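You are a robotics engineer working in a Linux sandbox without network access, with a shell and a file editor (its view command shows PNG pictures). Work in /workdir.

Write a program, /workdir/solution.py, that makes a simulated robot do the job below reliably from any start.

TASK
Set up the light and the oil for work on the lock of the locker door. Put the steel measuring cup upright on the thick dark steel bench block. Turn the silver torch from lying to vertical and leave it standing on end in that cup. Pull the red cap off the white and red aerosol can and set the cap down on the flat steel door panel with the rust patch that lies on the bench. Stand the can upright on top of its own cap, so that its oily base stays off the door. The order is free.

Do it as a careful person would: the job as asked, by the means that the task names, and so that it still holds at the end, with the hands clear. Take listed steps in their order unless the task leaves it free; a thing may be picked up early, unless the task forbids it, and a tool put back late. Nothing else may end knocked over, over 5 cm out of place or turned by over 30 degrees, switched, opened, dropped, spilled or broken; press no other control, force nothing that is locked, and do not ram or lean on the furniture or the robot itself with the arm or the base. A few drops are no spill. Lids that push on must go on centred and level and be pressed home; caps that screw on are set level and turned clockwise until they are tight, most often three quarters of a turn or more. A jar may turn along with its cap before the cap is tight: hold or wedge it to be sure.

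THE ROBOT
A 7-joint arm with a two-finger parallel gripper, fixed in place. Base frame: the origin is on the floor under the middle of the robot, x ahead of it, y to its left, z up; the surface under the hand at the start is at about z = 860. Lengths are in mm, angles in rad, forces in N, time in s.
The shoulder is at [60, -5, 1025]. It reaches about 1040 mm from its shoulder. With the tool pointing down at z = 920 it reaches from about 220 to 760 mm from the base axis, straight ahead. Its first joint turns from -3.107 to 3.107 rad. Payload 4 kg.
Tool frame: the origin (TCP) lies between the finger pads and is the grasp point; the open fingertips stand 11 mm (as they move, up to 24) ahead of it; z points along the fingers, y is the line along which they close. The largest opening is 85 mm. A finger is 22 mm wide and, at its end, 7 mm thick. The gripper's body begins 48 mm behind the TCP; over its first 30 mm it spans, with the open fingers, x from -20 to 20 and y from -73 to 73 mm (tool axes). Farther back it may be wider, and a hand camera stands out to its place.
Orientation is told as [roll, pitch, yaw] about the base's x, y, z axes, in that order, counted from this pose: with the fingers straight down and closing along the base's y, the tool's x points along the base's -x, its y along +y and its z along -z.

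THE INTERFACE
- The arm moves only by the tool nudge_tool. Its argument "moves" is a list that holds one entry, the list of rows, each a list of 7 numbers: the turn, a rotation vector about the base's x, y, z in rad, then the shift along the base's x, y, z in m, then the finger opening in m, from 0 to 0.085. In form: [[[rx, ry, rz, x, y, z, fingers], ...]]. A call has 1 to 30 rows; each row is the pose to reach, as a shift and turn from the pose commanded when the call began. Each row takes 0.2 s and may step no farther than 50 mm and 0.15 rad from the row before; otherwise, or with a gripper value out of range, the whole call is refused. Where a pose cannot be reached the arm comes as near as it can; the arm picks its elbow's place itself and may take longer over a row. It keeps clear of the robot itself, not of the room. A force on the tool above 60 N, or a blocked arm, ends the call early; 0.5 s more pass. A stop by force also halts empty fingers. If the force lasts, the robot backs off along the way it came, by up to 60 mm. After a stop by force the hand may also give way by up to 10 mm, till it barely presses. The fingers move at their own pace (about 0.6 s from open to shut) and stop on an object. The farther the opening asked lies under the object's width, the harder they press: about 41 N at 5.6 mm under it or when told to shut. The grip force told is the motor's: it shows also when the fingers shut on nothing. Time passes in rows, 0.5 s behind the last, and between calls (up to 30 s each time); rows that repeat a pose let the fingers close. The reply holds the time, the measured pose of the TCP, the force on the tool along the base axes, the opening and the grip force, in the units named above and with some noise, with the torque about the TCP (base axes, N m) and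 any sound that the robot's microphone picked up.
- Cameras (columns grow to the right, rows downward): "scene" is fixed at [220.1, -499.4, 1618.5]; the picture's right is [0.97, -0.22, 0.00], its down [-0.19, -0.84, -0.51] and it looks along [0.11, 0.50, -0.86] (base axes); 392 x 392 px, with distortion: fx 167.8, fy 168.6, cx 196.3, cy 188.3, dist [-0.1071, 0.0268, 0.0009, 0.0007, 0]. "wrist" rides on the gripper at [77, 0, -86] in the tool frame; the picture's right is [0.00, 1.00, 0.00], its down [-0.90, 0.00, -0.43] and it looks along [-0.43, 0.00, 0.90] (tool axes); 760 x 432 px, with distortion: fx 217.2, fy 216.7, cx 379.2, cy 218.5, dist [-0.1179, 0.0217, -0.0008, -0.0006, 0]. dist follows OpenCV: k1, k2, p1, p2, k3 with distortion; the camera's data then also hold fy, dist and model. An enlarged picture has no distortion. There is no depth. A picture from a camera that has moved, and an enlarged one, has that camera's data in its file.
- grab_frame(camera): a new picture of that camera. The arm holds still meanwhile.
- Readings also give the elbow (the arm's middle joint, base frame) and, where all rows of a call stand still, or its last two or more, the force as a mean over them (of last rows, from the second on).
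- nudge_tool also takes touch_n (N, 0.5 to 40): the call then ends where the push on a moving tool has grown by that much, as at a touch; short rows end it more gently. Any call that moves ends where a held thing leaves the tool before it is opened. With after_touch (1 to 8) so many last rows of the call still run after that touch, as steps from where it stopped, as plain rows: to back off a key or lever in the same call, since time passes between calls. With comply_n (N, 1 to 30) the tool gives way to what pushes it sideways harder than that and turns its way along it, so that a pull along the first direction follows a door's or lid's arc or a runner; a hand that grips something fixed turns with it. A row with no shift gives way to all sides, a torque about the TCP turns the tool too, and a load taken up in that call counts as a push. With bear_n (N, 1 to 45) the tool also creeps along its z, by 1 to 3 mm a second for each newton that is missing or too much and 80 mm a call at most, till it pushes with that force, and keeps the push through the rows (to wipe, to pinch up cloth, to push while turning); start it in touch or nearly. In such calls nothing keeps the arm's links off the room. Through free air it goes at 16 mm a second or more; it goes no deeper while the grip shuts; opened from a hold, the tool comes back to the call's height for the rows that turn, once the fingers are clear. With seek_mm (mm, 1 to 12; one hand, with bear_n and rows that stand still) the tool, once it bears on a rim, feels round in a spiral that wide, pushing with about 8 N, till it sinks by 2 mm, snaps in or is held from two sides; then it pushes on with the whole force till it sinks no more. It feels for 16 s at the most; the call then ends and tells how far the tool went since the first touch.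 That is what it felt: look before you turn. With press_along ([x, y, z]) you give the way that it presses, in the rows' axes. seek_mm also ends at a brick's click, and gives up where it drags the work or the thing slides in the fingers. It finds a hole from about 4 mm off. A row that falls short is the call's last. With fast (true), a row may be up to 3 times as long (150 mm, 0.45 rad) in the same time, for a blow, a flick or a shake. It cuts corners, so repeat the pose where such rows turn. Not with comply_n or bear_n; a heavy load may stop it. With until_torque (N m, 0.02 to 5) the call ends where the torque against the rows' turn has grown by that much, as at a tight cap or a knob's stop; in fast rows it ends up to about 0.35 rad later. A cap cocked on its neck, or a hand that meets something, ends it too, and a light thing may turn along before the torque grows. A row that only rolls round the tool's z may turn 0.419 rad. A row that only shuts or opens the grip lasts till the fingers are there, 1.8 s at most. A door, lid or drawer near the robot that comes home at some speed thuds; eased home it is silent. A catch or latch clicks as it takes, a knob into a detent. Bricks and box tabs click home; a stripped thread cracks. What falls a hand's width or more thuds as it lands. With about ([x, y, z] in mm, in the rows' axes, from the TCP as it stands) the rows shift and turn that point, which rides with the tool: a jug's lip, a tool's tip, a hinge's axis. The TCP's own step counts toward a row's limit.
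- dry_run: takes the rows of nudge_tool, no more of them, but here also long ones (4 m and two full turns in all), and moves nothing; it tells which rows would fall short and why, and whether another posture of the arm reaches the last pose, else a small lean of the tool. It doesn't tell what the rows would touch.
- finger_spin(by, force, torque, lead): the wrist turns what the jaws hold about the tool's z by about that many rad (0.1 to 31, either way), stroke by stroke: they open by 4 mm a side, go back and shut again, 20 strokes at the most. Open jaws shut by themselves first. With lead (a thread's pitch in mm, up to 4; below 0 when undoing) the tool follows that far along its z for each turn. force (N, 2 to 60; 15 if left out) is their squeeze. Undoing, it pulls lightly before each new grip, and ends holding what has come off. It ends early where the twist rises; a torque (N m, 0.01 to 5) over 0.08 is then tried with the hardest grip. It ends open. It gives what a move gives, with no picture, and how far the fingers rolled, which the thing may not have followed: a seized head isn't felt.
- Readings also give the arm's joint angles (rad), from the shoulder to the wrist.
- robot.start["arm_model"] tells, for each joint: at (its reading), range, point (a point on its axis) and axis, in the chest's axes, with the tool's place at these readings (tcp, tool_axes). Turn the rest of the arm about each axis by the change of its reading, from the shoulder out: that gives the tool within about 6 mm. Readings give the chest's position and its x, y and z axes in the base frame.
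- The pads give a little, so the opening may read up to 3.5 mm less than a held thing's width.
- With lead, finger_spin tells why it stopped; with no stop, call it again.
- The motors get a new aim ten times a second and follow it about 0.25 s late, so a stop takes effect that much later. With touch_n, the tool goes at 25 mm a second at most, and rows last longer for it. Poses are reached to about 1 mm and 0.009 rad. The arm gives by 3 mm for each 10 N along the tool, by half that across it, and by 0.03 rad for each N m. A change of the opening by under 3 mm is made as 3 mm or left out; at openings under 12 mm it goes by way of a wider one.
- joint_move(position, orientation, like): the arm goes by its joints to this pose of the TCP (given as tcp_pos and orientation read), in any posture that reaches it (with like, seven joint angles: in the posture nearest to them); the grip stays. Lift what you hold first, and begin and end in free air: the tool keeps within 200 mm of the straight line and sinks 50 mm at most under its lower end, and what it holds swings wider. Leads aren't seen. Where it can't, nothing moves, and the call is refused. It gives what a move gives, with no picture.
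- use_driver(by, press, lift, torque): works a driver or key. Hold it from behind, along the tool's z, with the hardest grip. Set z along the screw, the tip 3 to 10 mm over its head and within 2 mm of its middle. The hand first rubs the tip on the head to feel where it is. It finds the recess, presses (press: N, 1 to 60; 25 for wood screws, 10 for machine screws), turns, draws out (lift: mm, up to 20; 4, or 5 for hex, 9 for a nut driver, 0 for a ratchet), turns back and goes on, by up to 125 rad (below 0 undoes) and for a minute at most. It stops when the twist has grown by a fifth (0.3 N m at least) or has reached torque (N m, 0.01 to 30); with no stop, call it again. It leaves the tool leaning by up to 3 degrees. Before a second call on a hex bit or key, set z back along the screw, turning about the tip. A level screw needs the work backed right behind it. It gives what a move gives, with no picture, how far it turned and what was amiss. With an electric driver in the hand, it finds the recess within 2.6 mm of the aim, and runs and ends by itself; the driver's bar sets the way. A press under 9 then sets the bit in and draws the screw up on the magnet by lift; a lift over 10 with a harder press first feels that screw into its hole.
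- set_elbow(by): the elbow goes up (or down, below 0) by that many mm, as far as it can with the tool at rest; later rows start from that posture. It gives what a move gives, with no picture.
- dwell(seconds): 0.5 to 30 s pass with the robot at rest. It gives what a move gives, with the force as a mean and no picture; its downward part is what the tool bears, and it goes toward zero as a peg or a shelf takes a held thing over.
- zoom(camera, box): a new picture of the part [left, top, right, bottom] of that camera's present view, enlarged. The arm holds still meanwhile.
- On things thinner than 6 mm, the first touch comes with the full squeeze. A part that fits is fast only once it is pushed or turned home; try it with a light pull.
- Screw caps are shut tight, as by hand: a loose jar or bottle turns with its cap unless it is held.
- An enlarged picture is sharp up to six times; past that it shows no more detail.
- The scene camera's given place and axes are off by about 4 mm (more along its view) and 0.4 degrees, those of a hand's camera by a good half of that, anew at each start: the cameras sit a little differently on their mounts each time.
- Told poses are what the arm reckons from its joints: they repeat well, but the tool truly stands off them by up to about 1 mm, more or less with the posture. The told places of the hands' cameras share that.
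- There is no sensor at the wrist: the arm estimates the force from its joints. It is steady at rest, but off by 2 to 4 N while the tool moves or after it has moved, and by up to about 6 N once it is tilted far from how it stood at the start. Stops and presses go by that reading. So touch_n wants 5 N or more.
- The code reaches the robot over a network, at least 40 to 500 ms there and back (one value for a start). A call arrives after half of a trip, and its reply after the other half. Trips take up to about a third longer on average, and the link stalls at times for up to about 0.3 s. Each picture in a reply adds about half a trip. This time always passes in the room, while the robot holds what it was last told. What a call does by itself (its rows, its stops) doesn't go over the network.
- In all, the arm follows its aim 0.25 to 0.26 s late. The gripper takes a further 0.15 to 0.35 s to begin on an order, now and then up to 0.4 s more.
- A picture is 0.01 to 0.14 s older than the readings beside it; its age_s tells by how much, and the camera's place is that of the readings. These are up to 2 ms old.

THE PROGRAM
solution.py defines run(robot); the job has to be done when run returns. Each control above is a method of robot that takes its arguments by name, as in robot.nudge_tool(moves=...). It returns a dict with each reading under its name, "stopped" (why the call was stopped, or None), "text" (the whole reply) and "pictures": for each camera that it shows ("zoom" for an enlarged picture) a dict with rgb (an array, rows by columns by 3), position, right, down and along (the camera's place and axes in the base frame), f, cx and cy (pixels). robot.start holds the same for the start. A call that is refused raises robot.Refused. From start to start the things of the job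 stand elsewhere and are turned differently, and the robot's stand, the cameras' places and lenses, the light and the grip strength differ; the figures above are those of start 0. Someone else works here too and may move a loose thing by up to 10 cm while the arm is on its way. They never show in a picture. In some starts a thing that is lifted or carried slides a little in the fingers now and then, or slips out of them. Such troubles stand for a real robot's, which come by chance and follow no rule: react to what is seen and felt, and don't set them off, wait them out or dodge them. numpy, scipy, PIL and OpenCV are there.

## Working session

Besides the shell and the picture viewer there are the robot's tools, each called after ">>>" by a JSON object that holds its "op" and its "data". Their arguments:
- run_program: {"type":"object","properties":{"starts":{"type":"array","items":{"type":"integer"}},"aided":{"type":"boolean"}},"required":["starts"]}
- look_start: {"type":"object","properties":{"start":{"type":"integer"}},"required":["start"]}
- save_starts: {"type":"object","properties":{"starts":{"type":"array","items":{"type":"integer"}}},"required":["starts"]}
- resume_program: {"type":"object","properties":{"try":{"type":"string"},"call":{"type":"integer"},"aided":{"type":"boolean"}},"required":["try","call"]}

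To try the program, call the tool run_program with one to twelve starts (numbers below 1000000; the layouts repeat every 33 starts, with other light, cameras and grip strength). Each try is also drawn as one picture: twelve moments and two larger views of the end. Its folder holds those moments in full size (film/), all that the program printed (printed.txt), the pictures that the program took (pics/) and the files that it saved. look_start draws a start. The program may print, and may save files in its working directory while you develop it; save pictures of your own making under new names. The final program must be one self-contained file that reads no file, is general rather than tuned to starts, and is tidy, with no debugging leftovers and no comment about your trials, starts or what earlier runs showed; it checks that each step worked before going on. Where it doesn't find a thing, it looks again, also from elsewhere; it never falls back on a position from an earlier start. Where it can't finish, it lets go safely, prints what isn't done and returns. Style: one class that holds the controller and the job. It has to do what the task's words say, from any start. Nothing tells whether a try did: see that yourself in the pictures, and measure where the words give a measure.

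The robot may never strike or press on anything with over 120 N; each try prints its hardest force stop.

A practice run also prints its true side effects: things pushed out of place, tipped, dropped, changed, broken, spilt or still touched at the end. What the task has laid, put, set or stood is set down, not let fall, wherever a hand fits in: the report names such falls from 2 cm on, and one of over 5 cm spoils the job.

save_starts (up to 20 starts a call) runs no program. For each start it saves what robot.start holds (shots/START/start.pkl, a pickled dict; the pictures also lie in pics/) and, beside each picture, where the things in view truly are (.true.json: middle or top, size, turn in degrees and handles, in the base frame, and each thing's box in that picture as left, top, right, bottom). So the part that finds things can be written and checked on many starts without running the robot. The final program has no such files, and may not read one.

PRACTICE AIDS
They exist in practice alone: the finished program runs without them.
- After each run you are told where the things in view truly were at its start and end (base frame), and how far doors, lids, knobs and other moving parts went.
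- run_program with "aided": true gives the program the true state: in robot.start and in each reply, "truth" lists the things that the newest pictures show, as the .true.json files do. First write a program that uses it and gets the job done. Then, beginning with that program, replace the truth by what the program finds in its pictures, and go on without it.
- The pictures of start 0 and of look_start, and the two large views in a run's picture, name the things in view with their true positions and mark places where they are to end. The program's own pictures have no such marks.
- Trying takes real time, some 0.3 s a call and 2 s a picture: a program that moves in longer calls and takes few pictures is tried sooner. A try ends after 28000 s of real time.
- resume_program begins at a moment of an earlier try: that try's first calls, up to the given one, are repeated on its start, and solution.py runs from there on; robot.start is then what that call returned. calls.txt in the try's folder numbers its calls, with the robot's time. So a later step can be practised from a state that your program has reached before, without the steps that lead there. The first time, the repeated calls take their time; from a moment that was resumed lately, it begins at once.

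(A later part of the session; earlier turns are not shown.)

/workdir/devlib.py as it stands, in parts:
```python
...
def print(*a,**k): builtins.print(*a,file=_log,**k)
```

View /tmp/e45.png

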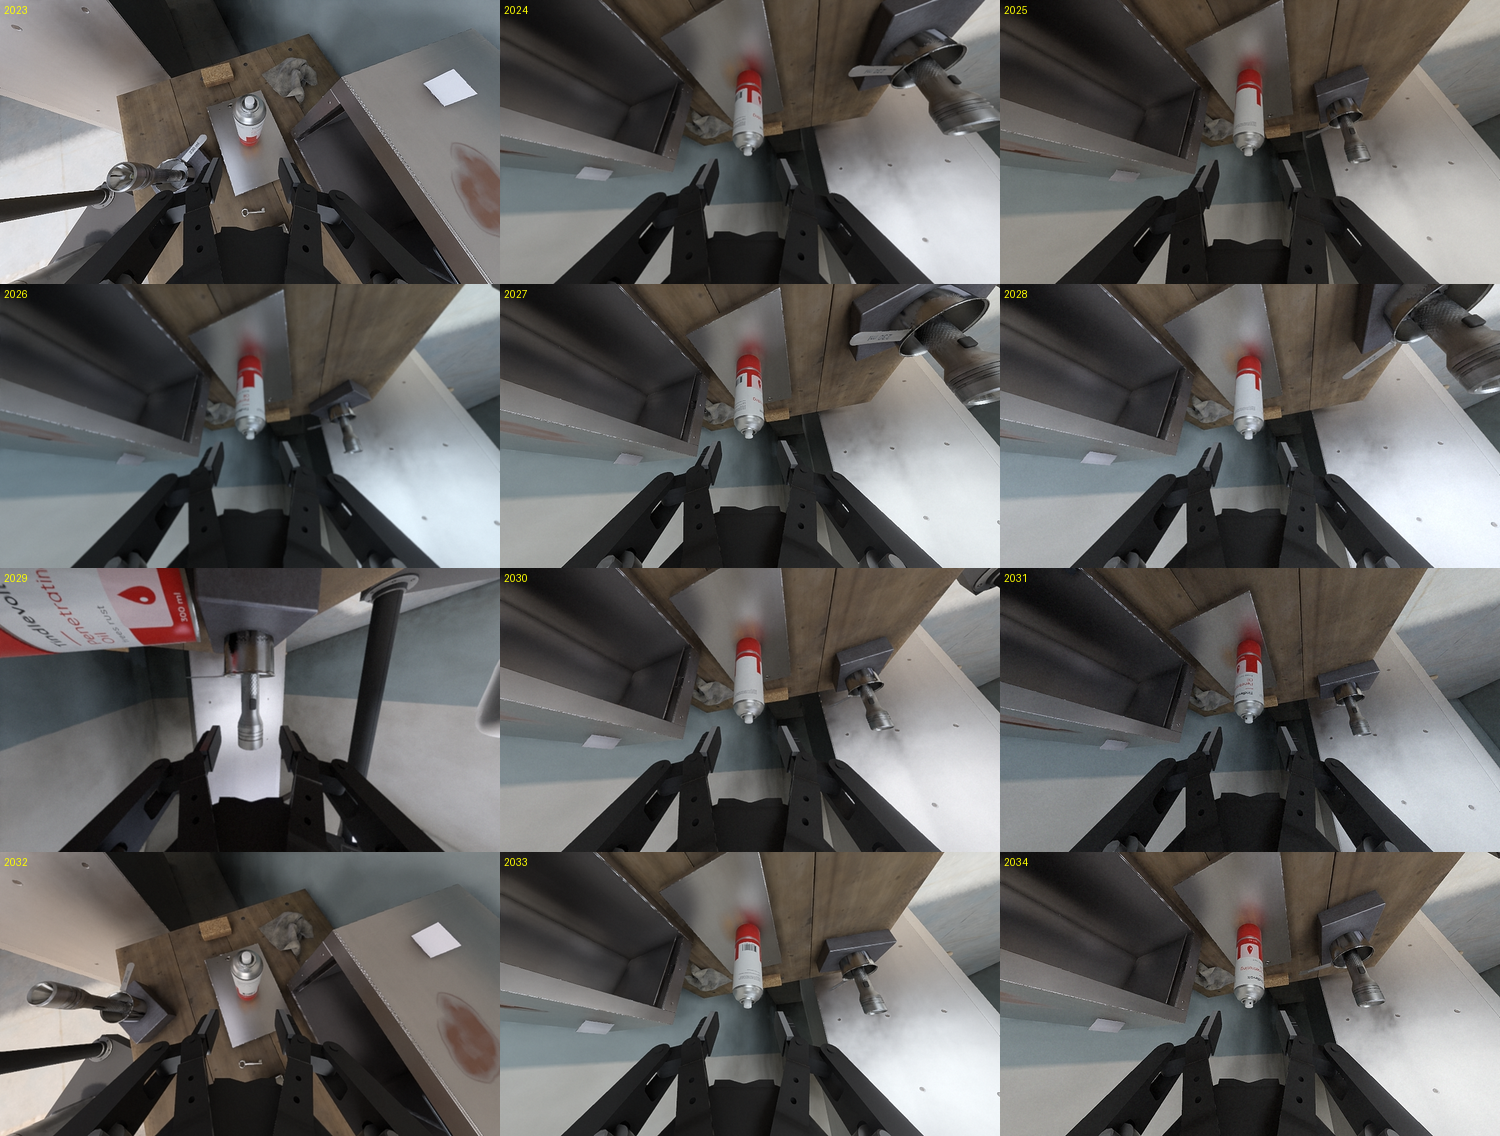

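View /workdir/runs/045_start2029/film.png

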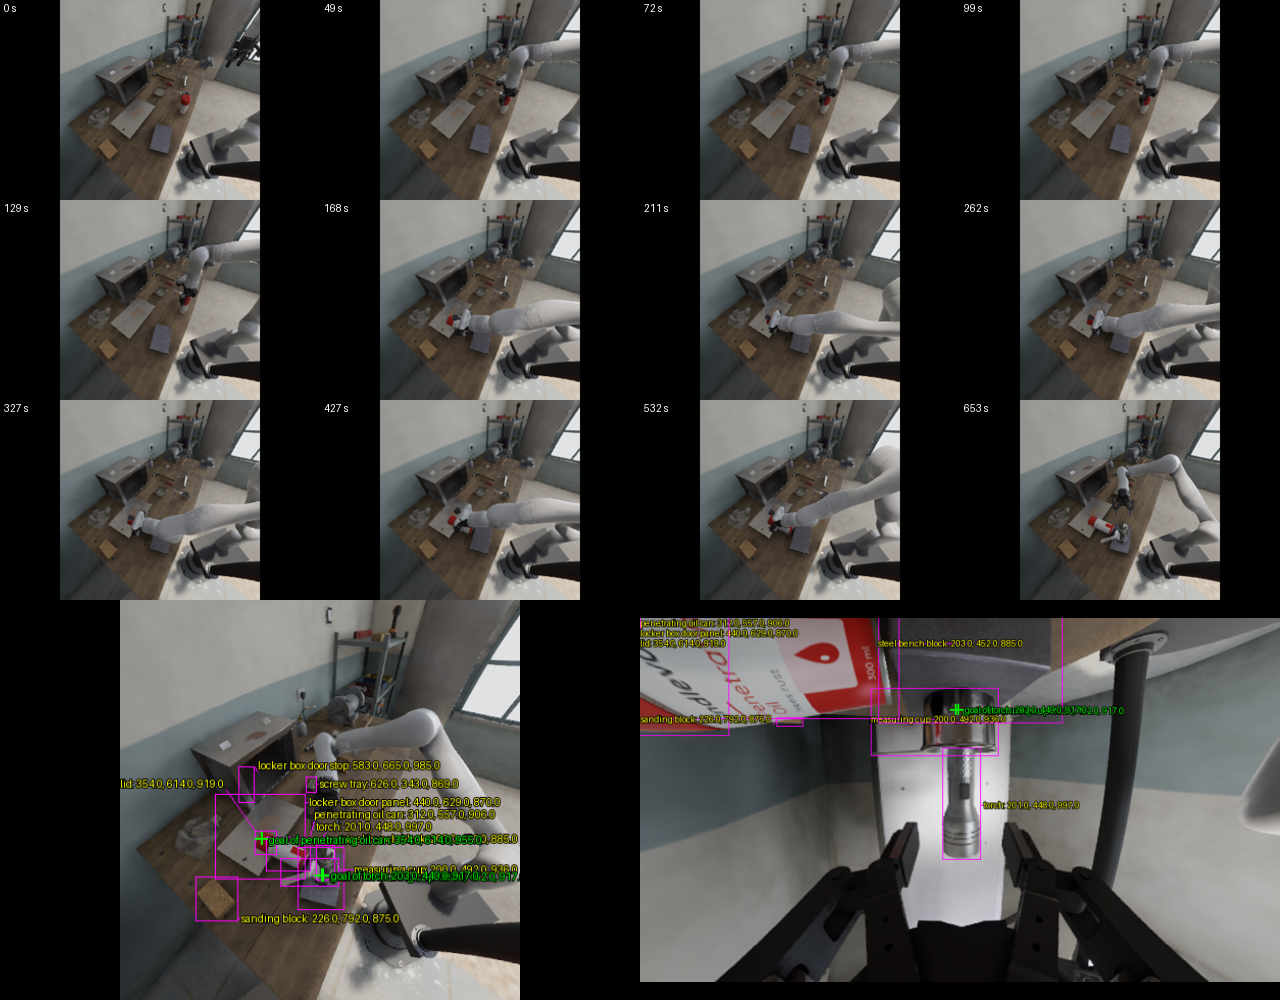

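```bash
cd /workdir && ls runs/045_start2029/pics/*.png | xargs -n1 basename | tr '\n' ' '; echo; cat devsol.py; cat lg.sh; cat sm.py; ls *.py *.sh; cat runs/045_start2029/pics/045_zoom.json
```

```text
000_scene.png 000_wrist.png 001_zoom.png 002_zoom.png 005_zoom.png 007_zoom.png 010_zoom.png 012_zoom.png 015_zoom.png 017_zoom.png 021_zoom.png 045_zoom.png 048_zoom.png 084_zoom.png 087_zoom.png 089_zoom.png 095_zoom.png 098_zoom.png 100_zoom.png 103_zoom.png 105_zoom.png 111_zoom.png 113_zoom.png 119_zoom.png 121_zoom.png 127_zoom.png 129_zoom.png 135_zoom.png 137_zoom.png 145_zoom.png 148_zoom.png 150_zoom.png 152_zoom.png 155_zoom.png 160_zoom.png 162_zoom.png 168_zoom.png 170_zoom.png 176_zoom.png 178_zoom.png 184_zoom.png 186_zoom.png 194_zoom.png 196_zoom.png 198_zoom.png 200_zoom.png 203_zoom.png 208_zoom.png 210_zoom.png 216_zoom.png 218_zoom.png 223_zoom.png 226_zoom.png 231_zoom.png 233_zoom.png 241_zoom.png 243_zoom.png 245_zoom.png 248_zoom.png 250_zoom.png 255_zoom.png 257_zoom.png 263_zoom.png 265_zoom.png 270_zoom.png 272_zoom.png 278_zoom.png 280_zoom.png 287_zoom.png 289_zoom.png 292_zoom.png 294_zoom.png 296_zoom.png 301_zoom.png 304_zoom.png 309_zoom.png 311_zoom.png 316_zoom.png 318_zoom.png 324_zoom.png 326_zoom.png 333_zoom.png 335_zoom.png 339_zoom.png 343_zoom.png 346_zoom.png 348_zoom.png 351_zoom.png 354_zoom.png 358_zoom.png 360_zoom.png 362_zoom.png 365_zoom.png 369_zoom.png 375_zoom.png 377_zoom.png 380_zoom.png 383_zoom.png 386_zoom.png 
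import sys; sys.path.insert(0,'/workdir')
from dev import *
def run(robot): go(Logged,robot)
# log lines of a try between two calls
awk -v a=$2 -v b=$3 '$1+0>0{n=$1} n>=a&&n<=b' runs/$1/log.txt | sed -E 's/ q \[[^]]*\]//; s/, /,/g; s/stopped in row//' | grep -vE '^[0-9]+ zoom wrist *$' | cut -c1-170
# one compact summary for each try of a run
import sys,glob,re,numpy as np
for d in sorted(glob.glob('runs/%s_start*'%sys.argv[1]),key=lambda d:int(d.split('start')[1])):
    L=open(d+'/log.txt').read().split('\n'); out=[]; low={}; closes=0
    for l in L:
        l=re.sub(r' q \[[^]]*\]| F \[[^]]*\]|stopped in row','',l).replace(', ',',').strip()
        m=re.match(r'SEE (\S+) (\w+) ([\d.]+) m([-\d.]+)',l)
        if m:
            k=m[2]; low[k]=min(low.get(k,(9,'')),(float(m[3]),m[1].split('.')[-1][:4]))
        if 'pull_cap grip fingers' in l:
            closes+=1
            if 'pop' in l: out.append('pop%d@%s'%(closes,re.search(r',([\d.]+)\]',l)[1]))
        if l.startswith('PULL'): out.append(l)
        if re.search('WRONG|UNSEEN|PRINT|FAILED|Error|FOREARM|left the tool|out of reach|snap|thud',l): out.append('\n   '+l[:150])
        elif 'MOVED' in l and (not re.search(r'(grip|release) fingers',l) or max(map(abs,eval(re.search(r'MOVED \w+ (\[.*?\])',l)[1])))>5): out.append('\n   '+re.sub(r'\[.*?\] +w.*?MOVED','MOVED',l,count=1)[:130])
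        elif 'SLID' in l: out.append('slid'+l[l.index('|')+1:][:4])
    print(d[5:],' '.join('%s%.2f%s'%(k,*v) for k,v in low.items()),*out[:int(sys.argv[2]) if sys.argv[2:] else 16])
build.sh
cal.py
camtrack.py
canv.py
core.py
core_026.py
core_031.py
core_034.py
core_039.py
core_042.py
core_044.py
core_045.py
cp.py
cq.py
ct.py
dbg.py
dev.py
devlib.py
devsol.py
ed.py
ends.py
ev.sh
f2.py
fake.py
ht.py
ht2.sh
lanes.py
lanes2.py
lg.sh
lt.py
mont.py
ov.py
prof.py
prysum.py
pv.py
res.py
rp.py
rp10.py
rp11.py
rp12.py
rp13.py
rp14.py
rp15.py
rp2.py
rp3.py
rp4.py
rp5.py
rp6.py
rp7.py
rp8.py
rp9.py
see.sh
shortsol.py
sm.py
solution.py
st.py
t1.py
tab.py
tipplan.py
tipsol.py
tipway.py
tv.py
vw.py
wsum.py
{"position": [430.9, 265.8, 1098.4], "right": [0.4352, -0.9003, 0.0026], "down": [-0.8131, -0.3919, 0.4305], "along": [-0.3866, -0.1895, -0.9026], "f": 190.1, "cx": 378.3, "cy": 219.3, "age_s": 0.02}
```

```bash
cd /workdir && grep -n zoom runs/045_start2029/calls.txt | head -30 | tr '\n' ';'; echo; grep -n zoom runs/045_start2032/calls.txt | head -30| tr '\n' ';'; echo;  ls runs/045_start2032/pics/*.png | xargs -n1 basename | tr '\n' ' '
```

```text
1:1 0.2 s zoom;2:2 0.9 s zoom;4:4 15.3 s zoom;6:6 19.7 s zoom;8:8 24.6 s zoom;10:10 28.0 s zoom;12:12 42.4 s zoom;14:14 44.8 s zoom;17:17 49.7 s zoom;36:36 81.0 s zoom;38:38 83.8 s zoom;67:67 134.3 s zoom;69:69 137.9 s zoom;71:71 140.5 s zoom;76:76 152.4 s zoom;78:78 156.1 s zoom;80:80 159.8 s zoom;82:82 168.5 s zoom;84:84 171.0 s zoom;89:89 180.1 s zoom;91:91 182.7 s zoom;96:96 191.8 s zoom;98:98 194.5 s zoom;103:103 203.5 s zoom;105:105 206.0 s zoom;110:110 215.2 s zoom;112:112 217.7 s zoom;119:119 231.2 s zoom;121:121 234.9 s zoom;123:123 238.7 s zoom;
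1:1 0.1 s zoom;2:2 0.4 s zoom;4:4 5.5 s zoom;6:6 9.3 s zoom;8:8 13.3 s zoom;10:10 16.3 s zoom;12:12 28.6 s zoom;14:14 36.6 s zoom;16:16 38.4 s zoom;19:19 42.4 s zoom;38:38 69.5 s zoom;40:40 71.7 s zoom;69:69 114.3 s zoom;71:71 116.4 s zoom;77:77 127.1 s zoom;79:79 131.7 s zoom;81:81 135.8 s zoom;83:83 139.3 s zoom;85:85 141.0 s zoom;88:88 145.1 s zoom;101:101 162.6 s zoom;103:103 164.8 s zoom;105:105 166.8 s zoom;107:107 170.7 s zoom;110:110 173.5 s zoom;113:113 178.4 s zoom;116:116 182.7 s zoom;118:118 187.8 s zoom;120:120 189.9 s zoom;123:123 194.2 s zoom;
000_scene.png 000_wrist.png 001_zoom.png 002_zoom.png 005_zoom.png 007_zoom.png 010_zoom.png 012_zoom.png 015_zoom.png 018_zoom.png 020_zoom.png 024_zoom.png 047_zoom.png 050_zoom.png 086_zoom.png 088_zoom.png 096_zoom.png 098_zoom.png 101_zoom.png 103_zoom.png 105_zoom.png 109_zoom.png 124_zoom.png 126_zoom.png 128_zoom.png 130_zoom.png 134_zoom.png 137_zoom.png 141_zoom.png 143_zoom.png 145_zoom.png 149_zoom.png 153_zoom.png 155_zoom.png 159_zoom.png 162_zoom.png 165_zoom.png 169_zoom.png 171_zoom.png 174_zoom.png 177_zoom.png 180_zoom.png 183_zoom.png 185_zoom.png 188_zoom.png 192_zoom.png 196_zoom.png 198_zoom.png 201_zoom.png 204_zoom.png 208_zoom.png 210_zoom.png 212_zoom.png 216_zoom.png 220_zoom.png 225_zoom.png 228_zoom.png 231_zoom.png 234_zoom.png 238_zoom.png 240_zoom.png 
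```

```bash
cd /workdir && python3 - <<'EOF'
import cv2,numpy as np
P=lambda r,n:cv2.imread('runs/045_start%d/pics/%03d_zoom.png'%(r,n))
rows=[[P(2029,n) for n in (45,48)],[P(2029,n) for n in (84,87)],[P(2029,n) for n in (89,95)]]
print(rows[0][0].shape)
M=np.vstack([np.hstack(r) for r in rows]); cv2.imwrite('/tmp/a.png',M)
EOF
cat dev.py | head -120
```

```text
(434, 760, 3)
import sys, pickle, builtins, traceback, os
sys.path.insert(0,'/workdir')
import numpy as np
from core import *
import core
_log=open('log.txt','a',buffering=1)
def log(*a): builtins.print(*a,file=_log)
NAMES={'measuring cup':'cup','steel bench block':'block','torch':'torch','penetrating oil can':'can','locker box door panel':'door','lid':'cap'}
def tpose(t):
    n=NAMES[t['name']]; c=np.array(t['centre'],float); y=np.radians(t['yaw'])
    if n=='door': return shift(c[0],c[1],c[2]-10)@turn('ZYZ',y,0,0)
    if n=='cup' and t['tilt']>60: return shift(*c)@turn('ZY',y,0.25)@shift(-43.5,0,0)@shift(z=-26)
    if n=='cup': return shift(*c)@turn('ZYZ',y,0,0)@shift(-43.5,0,-26)
    if n=='torch':
        if c[2]<890 and t['tilt']>10: return shift(c[0],c[1],879)@turn('ZY',y,np.pi/2-0.055)@shift(0,0,-83.5)
        return shift(*c)@turn('ZY',y,-np.radians(t['tilt']))@shift(z=-3)@turn('Y',np.pi/2-0.055)@shift(0,0,-83.5)
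    return shift(*c)@turn('ZYZ',y,0,0)@shift(z=-HEIGHT[n]/2)
SKIP=('time','tcp_pos','orientation','wrist_force','ft_torque','width','grasp_force','joint angles','elbow','chest position','chest axes','mean force',"joints allow a turn about the tool's z of")
class Spy:
    def __init__(s,robot):
        s.r=robot; s.start=robot.start; s.Refused=robot.Refused; s.job=None; s.n=0; s.inh=(None,0); s.truth={}; s.pics=[]; s.take(robot.start,'start')
    def take(s,r,tag):
        s.moved=''
        for t in r.get('truth',[]):
            if t['name'] in NAMES:
                n=NAMES[t['name']]; o=s.truth.get(n); s.truth[n]=t
                if o and n!=(s.job and s.job.held) and (np.abs(np.subtract(o['centre'],t['centre'])).max()>2 or abs(o['tilt']-t['tilt'])>2 or abs((o['yaw']-t['yaw']+180)%360-180)>(4 if n!='torch' or t['tilt']<60 else 999)):
                    s.moved+=' MOVED %s %s dy%d t%d'%(n,np.subtract(t['centre'],o['centre']).astype(int).tolist(),(t['yaw']-o['yaw']+180)%360-180,t['tilt'])
        now={NAMES[t['name']]:t for t in r.get('truth',[]) if t['name'] in NAMES}
        for k,p in (r.get('pictures') or {}).items():
            s.pics.append(dict(p,kind=k,tag=tag,call=s.n,truth=now,reading={a:(r if 'tcp_pos' in r else s.job.reply if s.job else s.start)[a] for a in ('tcp_pos','orientation','width')},held=s.job and s.job.held,things=s.job and dict(s.job.things),mount=s.job.mount if s.job else np.eye(4)))
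        return now
    def __getattr__(s,k):
        f=getattr(s.r,k)
        def g(**a):
            r=f(**a); s.n+=1
            who=' '.join(x.name for x in traceback.extract_stack()[-6:-1] if x.name not in ('run','rows','<module>','g','attempt','move','go'))
            now=s.take(r,who)
            if k=='dry_run': return r
            h=s.job and s.job.held; x=''
            if h and h in now:
                T=shift(*r['tcp_pos'])@turn('ZYX',*r['orientation'][::-1])@np.diag([-1.,1,-1,1]) if 'tcp_pos' in r else s.job.tool
                x='| %s in hand %s y%d t%d'%(h,((np.array(now[h]['centre'])-T[:3,3])@T[:3,:3]).round(0),now[h]['yaw'],now[h]['tilt'])
            if h and h in now:
                v=(np.array(now[h]['centre'])-T[:3,3])@T[:3,:3]
                if s.inh[0]==h and np.abs(v-s.inh[1]).max()>2.5: x+=' SLID %s'%(v-s.inh[1]).round(0)
                s.inh=(h,v)
            elif not h: s.inh=(None,0)
            x+=s.moved
            if 'elbow' in r and 'can' in s.truth and s.truth['can']['tilt']<20 and h not in ('can','cap'):
                T=shift(*r['tcp_pos'])@turn('ZYX',*r['orientation'][::-1])@np.diag([-1.,1,-1,1])
                P=np.linspace(T[:3,3]-309*T[:3,2],r['elbow'],12)-s.truth['can']['centre']
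                d=np.hypot(np.maximum(np.hypot(P[:,0],P[:,1])-33,0),np.maximum(P[:,2]-81,0)).min()-46
                if d<50: x+=' FOREARM %d'%d
            if k in ('zoom','grab_frame'): log('%d %s %s'%(s.n,k,a.get('camera')),x)
            else: log('%d t%.0f %s'%(s.n,r['time'],who[-24:]),[round(v) for v in r['tcp_pos'][:2]]+r['tcp_pos'][2:],'q',np.round(r['joint angles'],1).tolist(),'F',[round(v) for v in r['wrist_force']],'w',r['width'],round(r['grasp_force']),(r['stopped'] or '')[:28],x,*[l for l in r['text'].split('\n') if l.split(':')[0] not in SKIP and not l.startswith(('stopped','truth'))])
            return r
        return g
    def save(s):
        import cv2
        for p in s.pics: p['rgb']=cv2.imencode('.png',p['rgb'])[1]
        pickle.dump(s.pics,open('views.pkl','wb'))
def err(n,T,t):
    G=tpose(t); mid=np.array([0,0,HEIGHT[n]/2,1]); d=(T@mid-G@mid)[:3]
    if n in('cap','can','torch'): a=np.degrees(np.arccos(np.clip(T[2,2],-1,1)))-t['tilt'] if n!='torch' else np.degrees(np.arccos(np.clip(T[:3,2]@G[:3,2],-1,1))) if t['centre'][2]<935 or T[2,2]>.9 and t['tilt']>80 else 0
    else:
        a=np.degrees(np.arctan2(T[1,0],T[0,0])-np.arctan2(G[1,0],G[0,0])); p=360 if n=='cup' else 180; a=(a+p/2)%p-p/2
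    return d,a
def caller(): return '.'.join(x.name for x in traceback.extract_stack()[-6:-2] if x.name not in ('run','attempt','move','go','<module>','spot','locate','look','_run','main'))
REC=[]; _ev=core.evidence
def _rec(views,name,things):
    x=_ev(views,name,things); REC.append((x,x,things[name])); return x
core.evidence=_rec
class Logged(Job):
    def off(s,n):
        t=s.robot.truth.get(n)
        if not t or n not in s.things: return ''
        if n=='cup' and t['tilt']>60:
            T=s.things[n]; d=(T@[43.5,0,26,1])[:3]-t['centre']; return 'lying err %s%s'%(d.round(1).tolist(),' WRONG' if np.abs(d).max()>7.5 else '')
        d,a=err(n,s.things[n],t); return 'err %s %.0f%s'%(d.round(1).tolist(),a,' WRONG' if np.abs(d).max()>7.5 or abs(a)>8 else '')
    def locate(s,views,n,guesses,reach,least=SURE):
        REC.clear(); ok=super().locate(views,n,guesses,reach,least); s.found=REC+[(0,0,None)]; F=sorted(s.found,key=lambda e:-e[0]); b=F[0]
        o=[e for e in F[1:] if e[2] is None or apart(n,e[2],b[2])>12] or [(0,0)]
        log('  SEE',caller(),n,'%.2f m%.2f'%(b[1],b[0]-o[0][0]),s.off(n),'' if ok else 'UNSEEN'); return ok
    def look(s):
        v=super().look()
        if s.held: log('  HAND',caller(),s.held,'%.2f'%evidence([v],s.held,s.things),s.off(s.held))
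        return v
    def align(s,views):
        super().align(views); log('  MOUNT',s.mount[:3,3].round(1),*[n+' '+s.off(n) for n in s.things if n!='can'])
def go(cls,robot):
    core.print=lambda *a:(log('PRINT',*a),builtins.print(*a))
    spy=Spy(robot); job=cls(spy); spy.job=job
    try: job.run()
    except Exception as e:
        log('FAILED',traceback.format_exc()[-700:]); builtins.print('FAILED',repr(e))
    spy.save()
```

View /tmp/a.png

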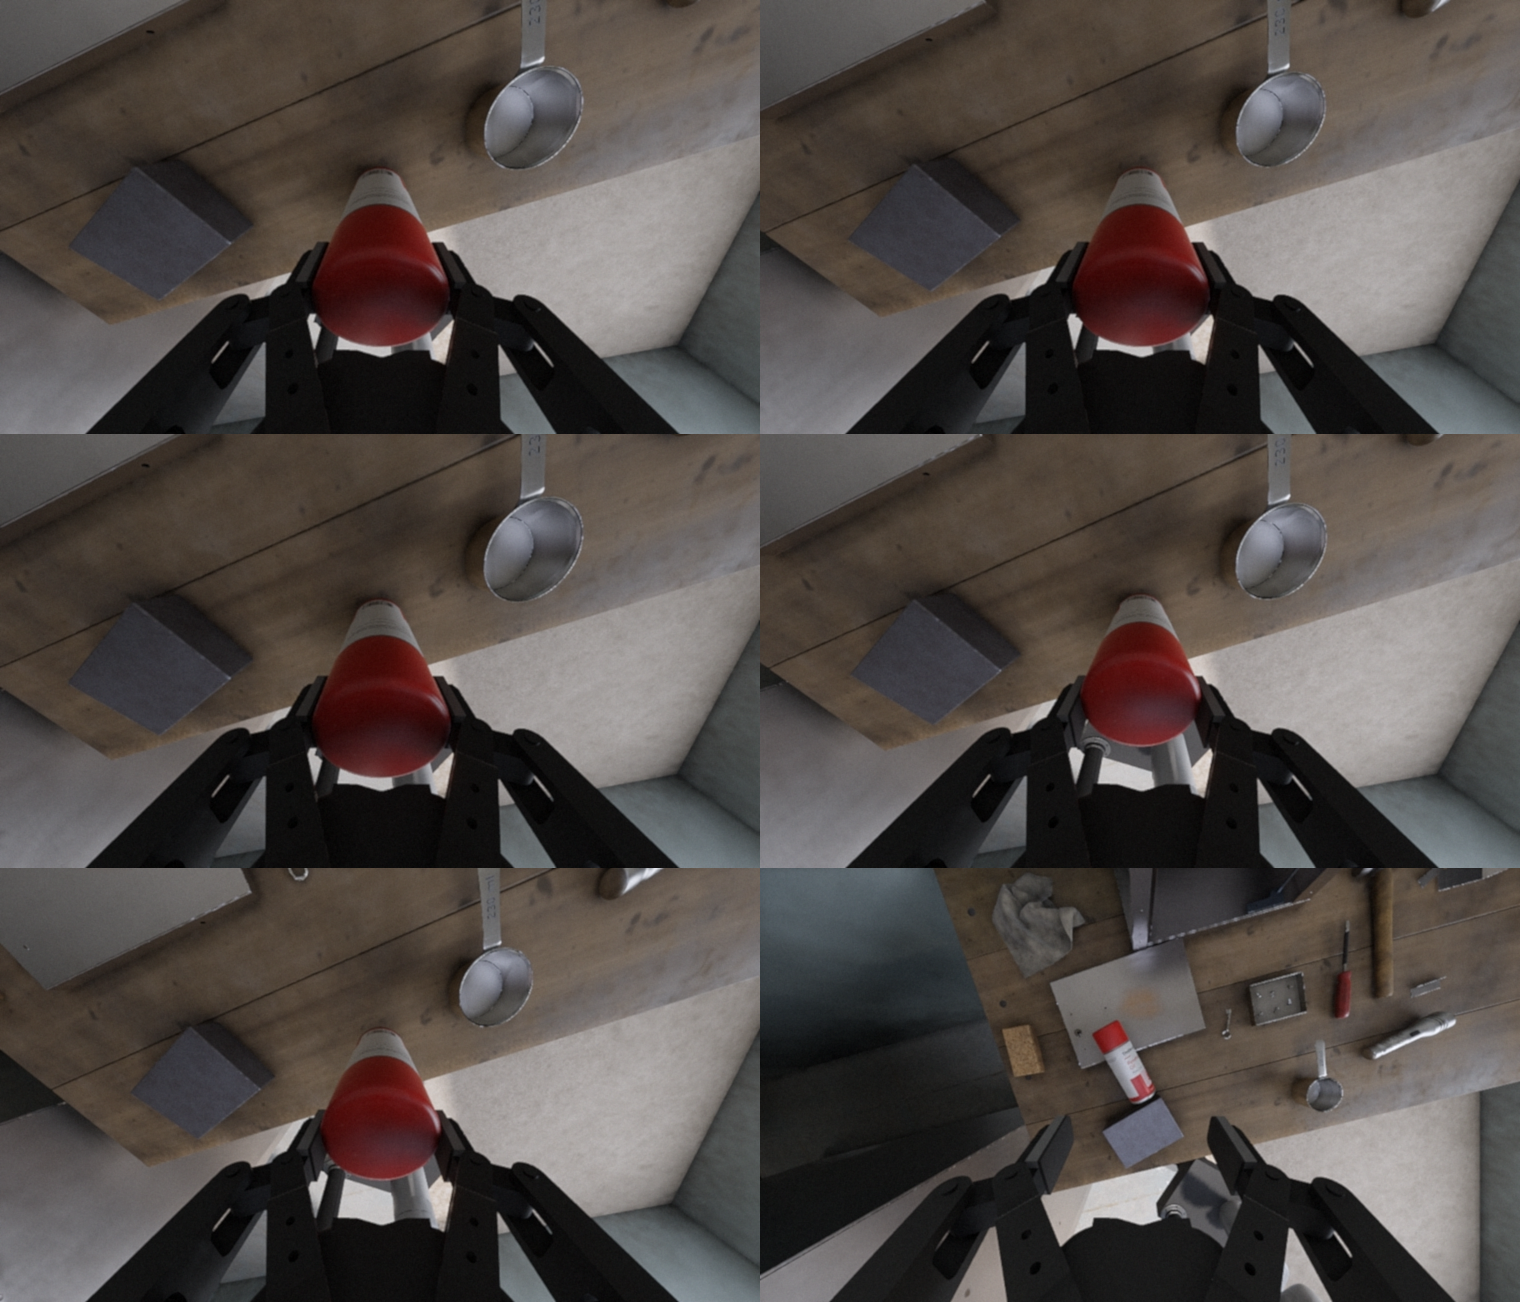

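```bash
cd /workdir && cp devsol.py solution.py; cat prysum.py | head -30
```

```text
import sys,re,glob,numpy as np
for d in sorted(glob.glob(f'runs/{sys.argv[1]}_*'),key=lambda x:int(x.split('start')[1])):
    L=open(d+'/log.txt').read().split('\n')
    t=[l for l in L if l.startswith('tilt')]
    def g(l,k): return np.array(eval(re.search(k+r' (\[.*?\])',l).group(1)))
    M=[np.hypot(*g(l,'M')[:2]) for l in t]; i=int(np.argmax(M))
    z=eval(re.search(r'(\[.*?\])',t[i]).group(1))[2]
    end=[l for l in L if l.startswith('dwell')][-1]
    print(d[5:],'n',len(t),'pop' if 'pop' in t[-1] else '---','Mmax %.2f at %d'%(M[i],i),'N %.0f f %.0f'%(g(t[i],'F')[2],np.hypot(*g(t[i],'F')[:2])),'z',z,re.search(r' w \S+ \S+',t[i]).group(0),end[end.index('|'):],[h for l in L for h in re.findall('heard: .*',l)])
```

>>> {"op": "run_program", "data": {"starts": [2024,2029,2032], "aided": true}}

```text
start 2024: the program ran to its end; ended at 206 s after 115 calls; force stops 0; side effects: none; picture: runs/046_start2024/film.png
truly, at the start (base frame, mm): measuring cup middle [535.0, 195.0, 886.0], turned -138.0 degrees; steel bench block middle [199.0, 358.0, 885.0], turned 135.0 degrees; torch middle [695.0, -36.0, 882.0], turned 27.0 degrees; penetrating oil can middle [414.0, 214.0, 941.0], turned -110.0 degrees; locker box door panel middle [466.0, 574.0, 870.0], turned -47.0 degrees; lid middle [414.0, 214.0, 1013.0], turned -110.0 degrees
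truly, at the end (base frame, mm): measuring cup middle [242.0, 369.0, 936.0], turned 12.0 degrees; steel bench block middle [199.0, 358.0, 885.0], turned 135.0 degrees; torch middle [205.0, 358.0, 997.0], turned 134.0 degrees; penetrating oil can middle [489.0, 549.0, 1006.0], turned -49.0 degrees; locker box door panel middle [466.0, 574.0, 870.0], turned -47.0 degrees; lid middle [490.0, 550.0, 903.0], turned -91.0 degrees; locker box door stop middle [619.0, 630.0, 985.0], turned to 40.0 degrees (shut -45.0, open 60.0); left fixing tab middle [709.0, 666.0, 1125.0], turned to 50.0 degrees (shut 0.0, open 60.0); spare locker key middle [562.0, 371.0, 862.0], turned 25.0 degrees; locker box hinge middle [805.0, 444.0, 985.0], turned to 0.0 degrees (shut 0.0, open 95.0); screw tray middle [661.0, 308.0, 869.0], turned -45.0 degrees; right fixing tab middle [871.0, 504.0, 1125.0], turned to 50.0 degrees (shut 0.0, open 60.0); steel locker box middle [805.0, 595.0, 987.0], turned -45.0 degrees; screwdriver middle [787.0, 213.0, 872.0], turned 35.0 degrees
truly, parts that move: middle bench drawer slides from 0 (shut) to 320 (open) mm: 0 at the start, 0 to 0 on the way, 0 at the end; left bench drawer slides from 0 (shut) to 320 (open) mm: 0 at the start, 0 to 0 on the way, 0 at the end; locker box door stop turns from -45 (shut) to 60 (open) degrees: 40 at the start, 40 to 40 on the way, 40 at the end; left fixing tab turns from 0 (shut) to 60 (open) degrees: 50 at the start, 50 to 50 on the way, 50 at the end; locker box hinge turns from 0 (shut) to 95 (open) degrees: 0 at the start, 0 to 0 on the way, 0 at the end; locker box door lock barrel turns from 0 (shut) to 360 (open) degrees: -0 at the start, -0 to -0 on the way, -0 at the end; right fixing tab turns from 0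 (shut) to 60 (open) degrees: 50 at the start, 50 to 50 on the way, 50 at the end; right bench drawer slides from 0 (shut) to 320 (open) mm: 0 at the start, 0 to 0 on the way, 0 at the end

start 2029: the program ran to its end; ended at 538 s after 257 calls; force stops 0; side effects: none; picture: runs/046_start2029/film.png
truly, at the start (base frame, mm): measuring cup middle [522.0, 175.0, 886.0], turned 43.0 degrees; steel bench block middle [203.0, 452.0, 885.0], turned -29.0 degrees; torch middle [703.0, 43.0, 882.0], turned -31.0 degrees; penetrating oil can middle [365.0, 232.0, 941.0], turned 0.0 degrees; locker box door panel middle [430.0, 610.0, 870.0], turned -47.0 degrees; lid middle [365.0, 232.0, 1013.0], turned 0.0 degrees
truly, at the end (base frame, mm): measuring cup middle [219.0, 491.0, 936.0], turned 71.0 degrees; steel bench block middle [203.0, 452.0, 885.0], turned -29.0 degrees; torch middle [205.0, 446.0, 997.0], turned 138.0 degrees; penetrating oil can middle [411.0, 588.0, 1006.0], turned 69.0 degrees; locker box door panel middle [430.0, 610.0, 870.0], turned -47.0 degrees; lid middle [412.0, 589.0, 903.0], turned 23.0 degrees; locker box door stop middle [583.0, 665.0, 985.0], turned to 40.0 degrees (shut -45.0, open 60.0); spare locker key middle [527.0, 407.0, 862.0], turned 25.0 degrees; left fixing tab middle [673.0, 702.0, 1125.0], turned to 50.0 degrees (shut 0.0, open 60.0); locker box hinge middle [770.0, 480.0, 985.0], turned to 0.0 degrees (shut 0.0, open 95.0); screw tray middle [626.0, 343.0, 869.0], turned -45.0 degrees; right fixing tab middle [836.0, 539.0, 1125.0], turned to 50.0 degrees (shut 0.0, open 60.0); steel locker box middle [769.0, 631.0, 987.0], turned -45.0 degrees
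truly, parts that move: middle bench drawer slides from 0 (shut) to 320 (open) mm: 0 at the start, 0 to 0 on the way, 0 at the end; left bench drawer slides from 0 (shut) to 320 (open) mm: 0 at the start, 0 to 0 on the way, 0 at the end; locker box door stop turns from -45 (shut) to 60 (open) degrees: 40 at the start, 40 to 40 on the way, 40 at the end; left fixing tab turns from 0 (shut) to 60 (open) degrees: 50 at the start, 50 to 50 on the way, 50 at the end; locker box hinge turns from 0 (shut) to 95 (open) degrees: 0 at the start, 0 to 0 on the way, 0 at the end; locker box door lock barrel turns from 0 (shut) to 360 (open) degrees: -0 at the start, -0 to -0 on the way, 0 at the end; right bench drawer slides from 0 (shut) to 320 (open) mm: 0 at the start, 0 to 0 on the way, 0 at the end; bent end of the strip turns from 0 (shut) to 60 (open) degrees: 35 at the start, 35 to 35 on the way, 35 at the end
move: the cap does not come off
move: the cup has left the fingers
move: the torch has left the fingers
move: the torch has left the fingers

start 2032: the program ran to its end; ended at 416 s after 211 calls; force stops 0; side effects: none; picture: runs/046_start2032/film.png
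truly, at the start (base frame, mm): measuring cup middle [393.0, 121.0, 886.0], turned 61.0 degrees; steel bench block middle [125.0, 385.0, 885.0], turned 161.0 degrees; torch middle [677.0, -163.0, 882.0], turned -10.0 degrees; penetrating oil can middle [360.0, 317.0, 941.0], turned -151.0 degrees; locker box door panel middle [395.0, 574.0, 870.0], turned -47.0 degrees; lid middle [360.0, 317.0, 1013.0], turned -151.0 degrees
truly, at the end (base frame, mm): measuring cup middle [111.0, 424.0, 936.0], turned 109.0 degrees; steel bench block middle [125.0, 385.0, 885.0], turned 161.0 degrees; torch middle [676.0, -164.0, 882.0], turned -9.0 degrees; penetrating oil can middle [398.0, 574.0, 1006.0], turned -101.0 degrees; locker box door panel middle [395.0, 574.0, 870.0], turned -47.0 degrees; lid middle [397.0, 576.0, 903.0], turned -132.0 degrees; locker box door stop middle [548.0, 630.0, 985.0], turned to 40.0 degrees (shut -45.0, open 60.0); left fixing tab middle [638.0, 667.0, 1125.0], turned to 50.0 degrees (shut 0.0, open 60.0); spare locker key middle [491.0, 371.0, 862.0], turned 25.0 degrees; locker box hinge middle [734.0, 445.0, 985.0], turned to 0.0 degrees (shut 0.0, open 95.0); right fixing tab middle [801.0, 504.0, 1125.0], turned to 50.0 degrees (shut 0.0, open 60.0); screw tray middle [590.0, 308.0, 869.0], turned -45.0 degrees; steel locker box middle [734.0, 596.0, 987.0], turned -45.0 degrees
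truly, parts that move: locker box door stop turns from -45 (shut) to 60 (open) degrees: 40 at the start, 40 to 40 on the way, 40 at the end; left fixing tab turns from 0 (shut) to 60 (open) degrees: 50 at the start, 50 to 50 on the way, 50 at the end; locker box hinge turns from 0 (shut) to 95 (open) degrees: 0 at the start, 0 to 0 on the way, 0 at the end; middle bench drawer slides from 0 (shut) to 320 (open) mm: 0 at the start, 0 to 0 on the way, 0 at the end; left bench drawer slides from 0 (shut) to 320 (open) mm: 0 at the start, 0 to 0 on the way, 0 at the end; locker box door lock barrel turns from 0 (shut) to 360 (open) degrees: -0 at the start, -0 to -0 on the way, 0 at the end; vice jaw slides from 0 (shut) to 80 (open) mm: 0 at the start, 0 to 0 on the way, 0 at the end; bent end of the strip turns from 0 (shut) to 60 (open) degrees: 35 at the start, 35 to 35 on the way, 35 at the end
move: it found no way there; nothing moved
move: it found no way there; nothing moved
move: it found no way there; nothing moved
move: it found no way there; nothing moved
move: it found no way there; nothing moved
move: it found no way there; nothing moved
Not done: the torch does not stand on the cup.
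```

```bash
cd /workdir && cp core_045.py solution.py; python3 sm.py 046 12; sh lg.sh 046_start2029 15 75 | grep -v "pull_cap fingers" | cut -c1-150
```

```text
046_start2024 cap0.47chec door0.79carr block0.71surv cup0.26chec torch0.32chec can0.56appr pop1@1007.3
046_start2029 cap0.47chec door0.80put block0.69carr cup0.32chec torch0.38chec can0.57appr 
   30 t72 take pull_cap fingers MOVED can [-4,9,1] dy1 t3 MOVED cap [-3,6,1] dy1 t3 
   32 t76 ke pull_cap grip fingers MOVED can [3,-7,0] dy-2 t2 MOVED cap [3,-6,0] dy-2 t1 
   37 t83 take pull_cap straight MOVED can [-1,0,16] dy0 t1 
   39 t87 take pull_cap straight MOVED can [1,1,-16] dy0 t1 
   52 t109 take pull_cap fingers MOVED can [-4,9,2] dy2 t4 MOVED cap [-2,6,1] dy2 t4 
   54 t113 ke pull_cap grip fingers MOVED can [5,-9,-1] dy-1 t1 MOVED cap [4,-5,0] dy-1 t1 
   55 t115 take pull_cap fingers MOVED can [-4,10,1] dy0 t5 MOVED cap [-3,5,1] dy0 t5 
   57 t120 ke pull_cap grip fingers MOVED can [5,-10,-1] dy0 t1 MOVED cap [2,-4,-1] dy0 t1 
   68 t139 take pull_cap straight MOVED can [0,0,16] dy0 t1 
   70 t143 take pull_cap straight MOVED can [0,0,-16] dy0 t1 
   PRINT move: the cap does not come off pop17@1007.8
046_start2032 cap0.35chec door0.75surv block0.62carr cup0.12carr torch0.35surv can0.44chec 
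   SEE survey torch 0.35 m0.01  UNSEEN 
   39 t72 take pull_cap straight MOVED can [0,-1,16] dy0 t0 
   41 t75 take pull_cap straight MOVED can [0,1,-16] dy0 t0 pop14@1004.3 
   134 t215 take approach straight MOVED torch [57,-47,0] dy-4 t0 slid tor slid tor 
   SEE put.carry cup 0.12 m0.11 err [1.0,-2.6,0.0] 0 UNSEEN 
   PRINT move: it found no way there; nothing moved 
   SEE put.carry cup 0.13 m0.11 err [1.0,-2.6,0.0] 0 UNSEEN 
   PRINT move: it found no way there; nothing moved slid tor
15 t46 take approach straight [363,232,1051.3] F [0,0,0] w 85.2 0  
16 t49 take approach straight [364,232,1006.7] F [0,2,0] w 85.2 0  
  SEE take.approach cap 0.85 m0.84 err [-1.4,0.0,0.0] 0 
18 t51 take approach straight [363,232,1005.5] F [-2,2,0] w 85.2 0  
19 t52 take pull_cap straight [364,232,1006.9] F [-2,2,0] w 85.2 0  
20 t55 ke pull_cap grip fingers [363,232,1007.0] F [-1,3,-1] w 65.5 28  
22 t58 take pull_cap straight [364,232,1005.6] F [-2,3,-1] w 80.9 0  
23 t60 ke pull_cap grip fingers [364,232,1005.7] F [-2,3,0] w 65.5 28  
25 t63 take pull_cap straight [364,232,1004.7] F [0,2,0] w 80.9 0  
26 t65 ke pull_cap grip fingers [364,232,1005.0] F [0,2,1] w 65.5 28  
28 t68 take pull_cap straight [363,232,1005.0] F [0,1,0] w 79.9 0  
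29 t70 ke pull_cap grip fingers [363,232,1004.4] F [0,2,0] w 65.5 28  
31 t73 take pull_cap straight [363,232,1004.5] F [-1,2,0] w 79.9 1  
32 t76 ke pull_cap grip fingers [363,232,1004.7] F [-2,3,3] w 66.0 27   MOVED can [3,-7,0] dy-2 t2 MOVED cap [3,-6,0] dy-2 t1
34 t78 take pull_cap straight [364,231,1010.2] F [0,1,-1] w 79.9 0  
35 t81 ke pull_cap grip fingers [364,232,1010.0] F [0,2,-1] w 65.5 28  
36 zoom wrist | cap in hand [ 1.  1. -3.] y-1 t1
  HAND take.pull_cap cap 0.81 err [-1.4,1.0,0.0] -1
37 t83 take pull_cap straight [363,232,1025.8] F [-2,2,-4] w 66.0 27  | cap in hand [ 0.  1. -3.] y-1 t1 MOVED can [-1,0,16] dy0 t1
38 zoom wrist | cap in hand [ 1.  2. -3.] y-1 t1
  HAND take.pull_cap cap 0.65 err [-2.1,1.7,-0.4] -1
39 t87 take pull_cap straight [364,232,1010.1] F [-1,1,-2] w 66.0 28  | cap in hand [ 1.  1. -3.] y-2 t1 MOVED can [1,1,-16] dy0 t1
41 t90 take pull_cap straight [363,232,1007.3] F [-1,2,-1] w 80.9 0  
42 t92 ke pull_cap grip fingers [364,232,1008.0] F [-2,3,2] w 65.5 28  
44 t95 take pull_cap straight [363,232,1006.5] F [-1,2,0] w 80.9 0  
45 t97 ke pull_cap grip fingers [363,232,1006.6] F [-2,3,0] w 65.5 28  
47 t100 take pull_cap straight [363,232,1005.4] F [-1,2,0] w 80.9 0  
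48 t102 ke pull_cap grip fingers [363,232,1005.9] F [-2,4,0] w 65.5 27  
50 t105 take pull_cap straight [364,231,1004.9] F [-1,2,0] w 80.9 0  
51 t107 ke pull_cap grip fingers [364,232,1005.3] F [-1,3,0] w 65.5 28  
53 t110 take pull_cap straight [363,232,1005.6] F [-1,3,0] w 80.9 0  
54 t113 ke pull_cap grip fingers [363,232,1005.1] F [-1,2,-1] w 65.3 27   MOVED can [5,-9,-1] dy-1 t1 MOVED cap [4,-5,0] dy-1 t1
56 t117 take pull_cap straight [364,232,1004.0] F [-1,3,0] w 79.9 0  
57 t120 ke pull_cap grip fingers [364,232,1004.3] F [-1,2,0] w 65.5 28   MOVED can [5,-10,-1] dy0 t1 MOVED cap [2,-4,-1] dy0 t1
59 t124 take pull_cap straight [363,232,1003.0] F [-2,2,-1] w 79.9 0  
60 t126 ke pull_cap grip fingers [363,232,1003.7] F [-2,1,-1] w 65.5 28  
62 t129 take pull_cap straight [363,232,1003.2] F [-1,1,-1] w 79.9 0  
63 t131 ke pull_cap grip fingers [364,232,1004.0] F [-1,3,2] w 65.5 28  
65 t134 take pull_cap straight [363,231,1010.3] F [-1,2,-1] w 79.9 0  
66 t136 ke pull_cap grip fingers [363,232,1010.4] F [-2,3,-1] w 65.5 27   MOVED cap [1,-3,1] dy-1 t1
67 zoom wrist | cap in hand [ 3.  2. -3.] y-3 t1
  HAND take.pull_cap cap 0.45 err [-2.4,0.0,0.0] -1
68 t139 take pull_cap straight [363,232,1026.4] F [-1,2,-4] w 65.5 28  | cap in hand [ 3.  1. -3.] y-3 t1 MOVED can [0,0,16] dy0 t1
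69 zoom wrist | cap in hand [ 3.  1. -3.] y-3 t1
  HAND take.pull_cap cap 0.48 err [-2.4,0.2,0.1] -1
70 t143 take pull_cap straight [363,232,1010.4] F [-1,1,-2] w 65.5 28  | cap in hand [ 3.  1. -3.] y-3 t1 MOVED can [0,0,-16] dy0 t1
PRINT move: the cap does not come off
72 t146 recover fingers [363,232,1009.2] F [-1,1,-1] w 85.2 0  
73 t148 recover straight [362,232,1109.3] F [-1,1,-1] w 85.2 0  
74 t152 views_round travel drive [410,171,1230.5] F [0,1,0] w 85.2 0  
```

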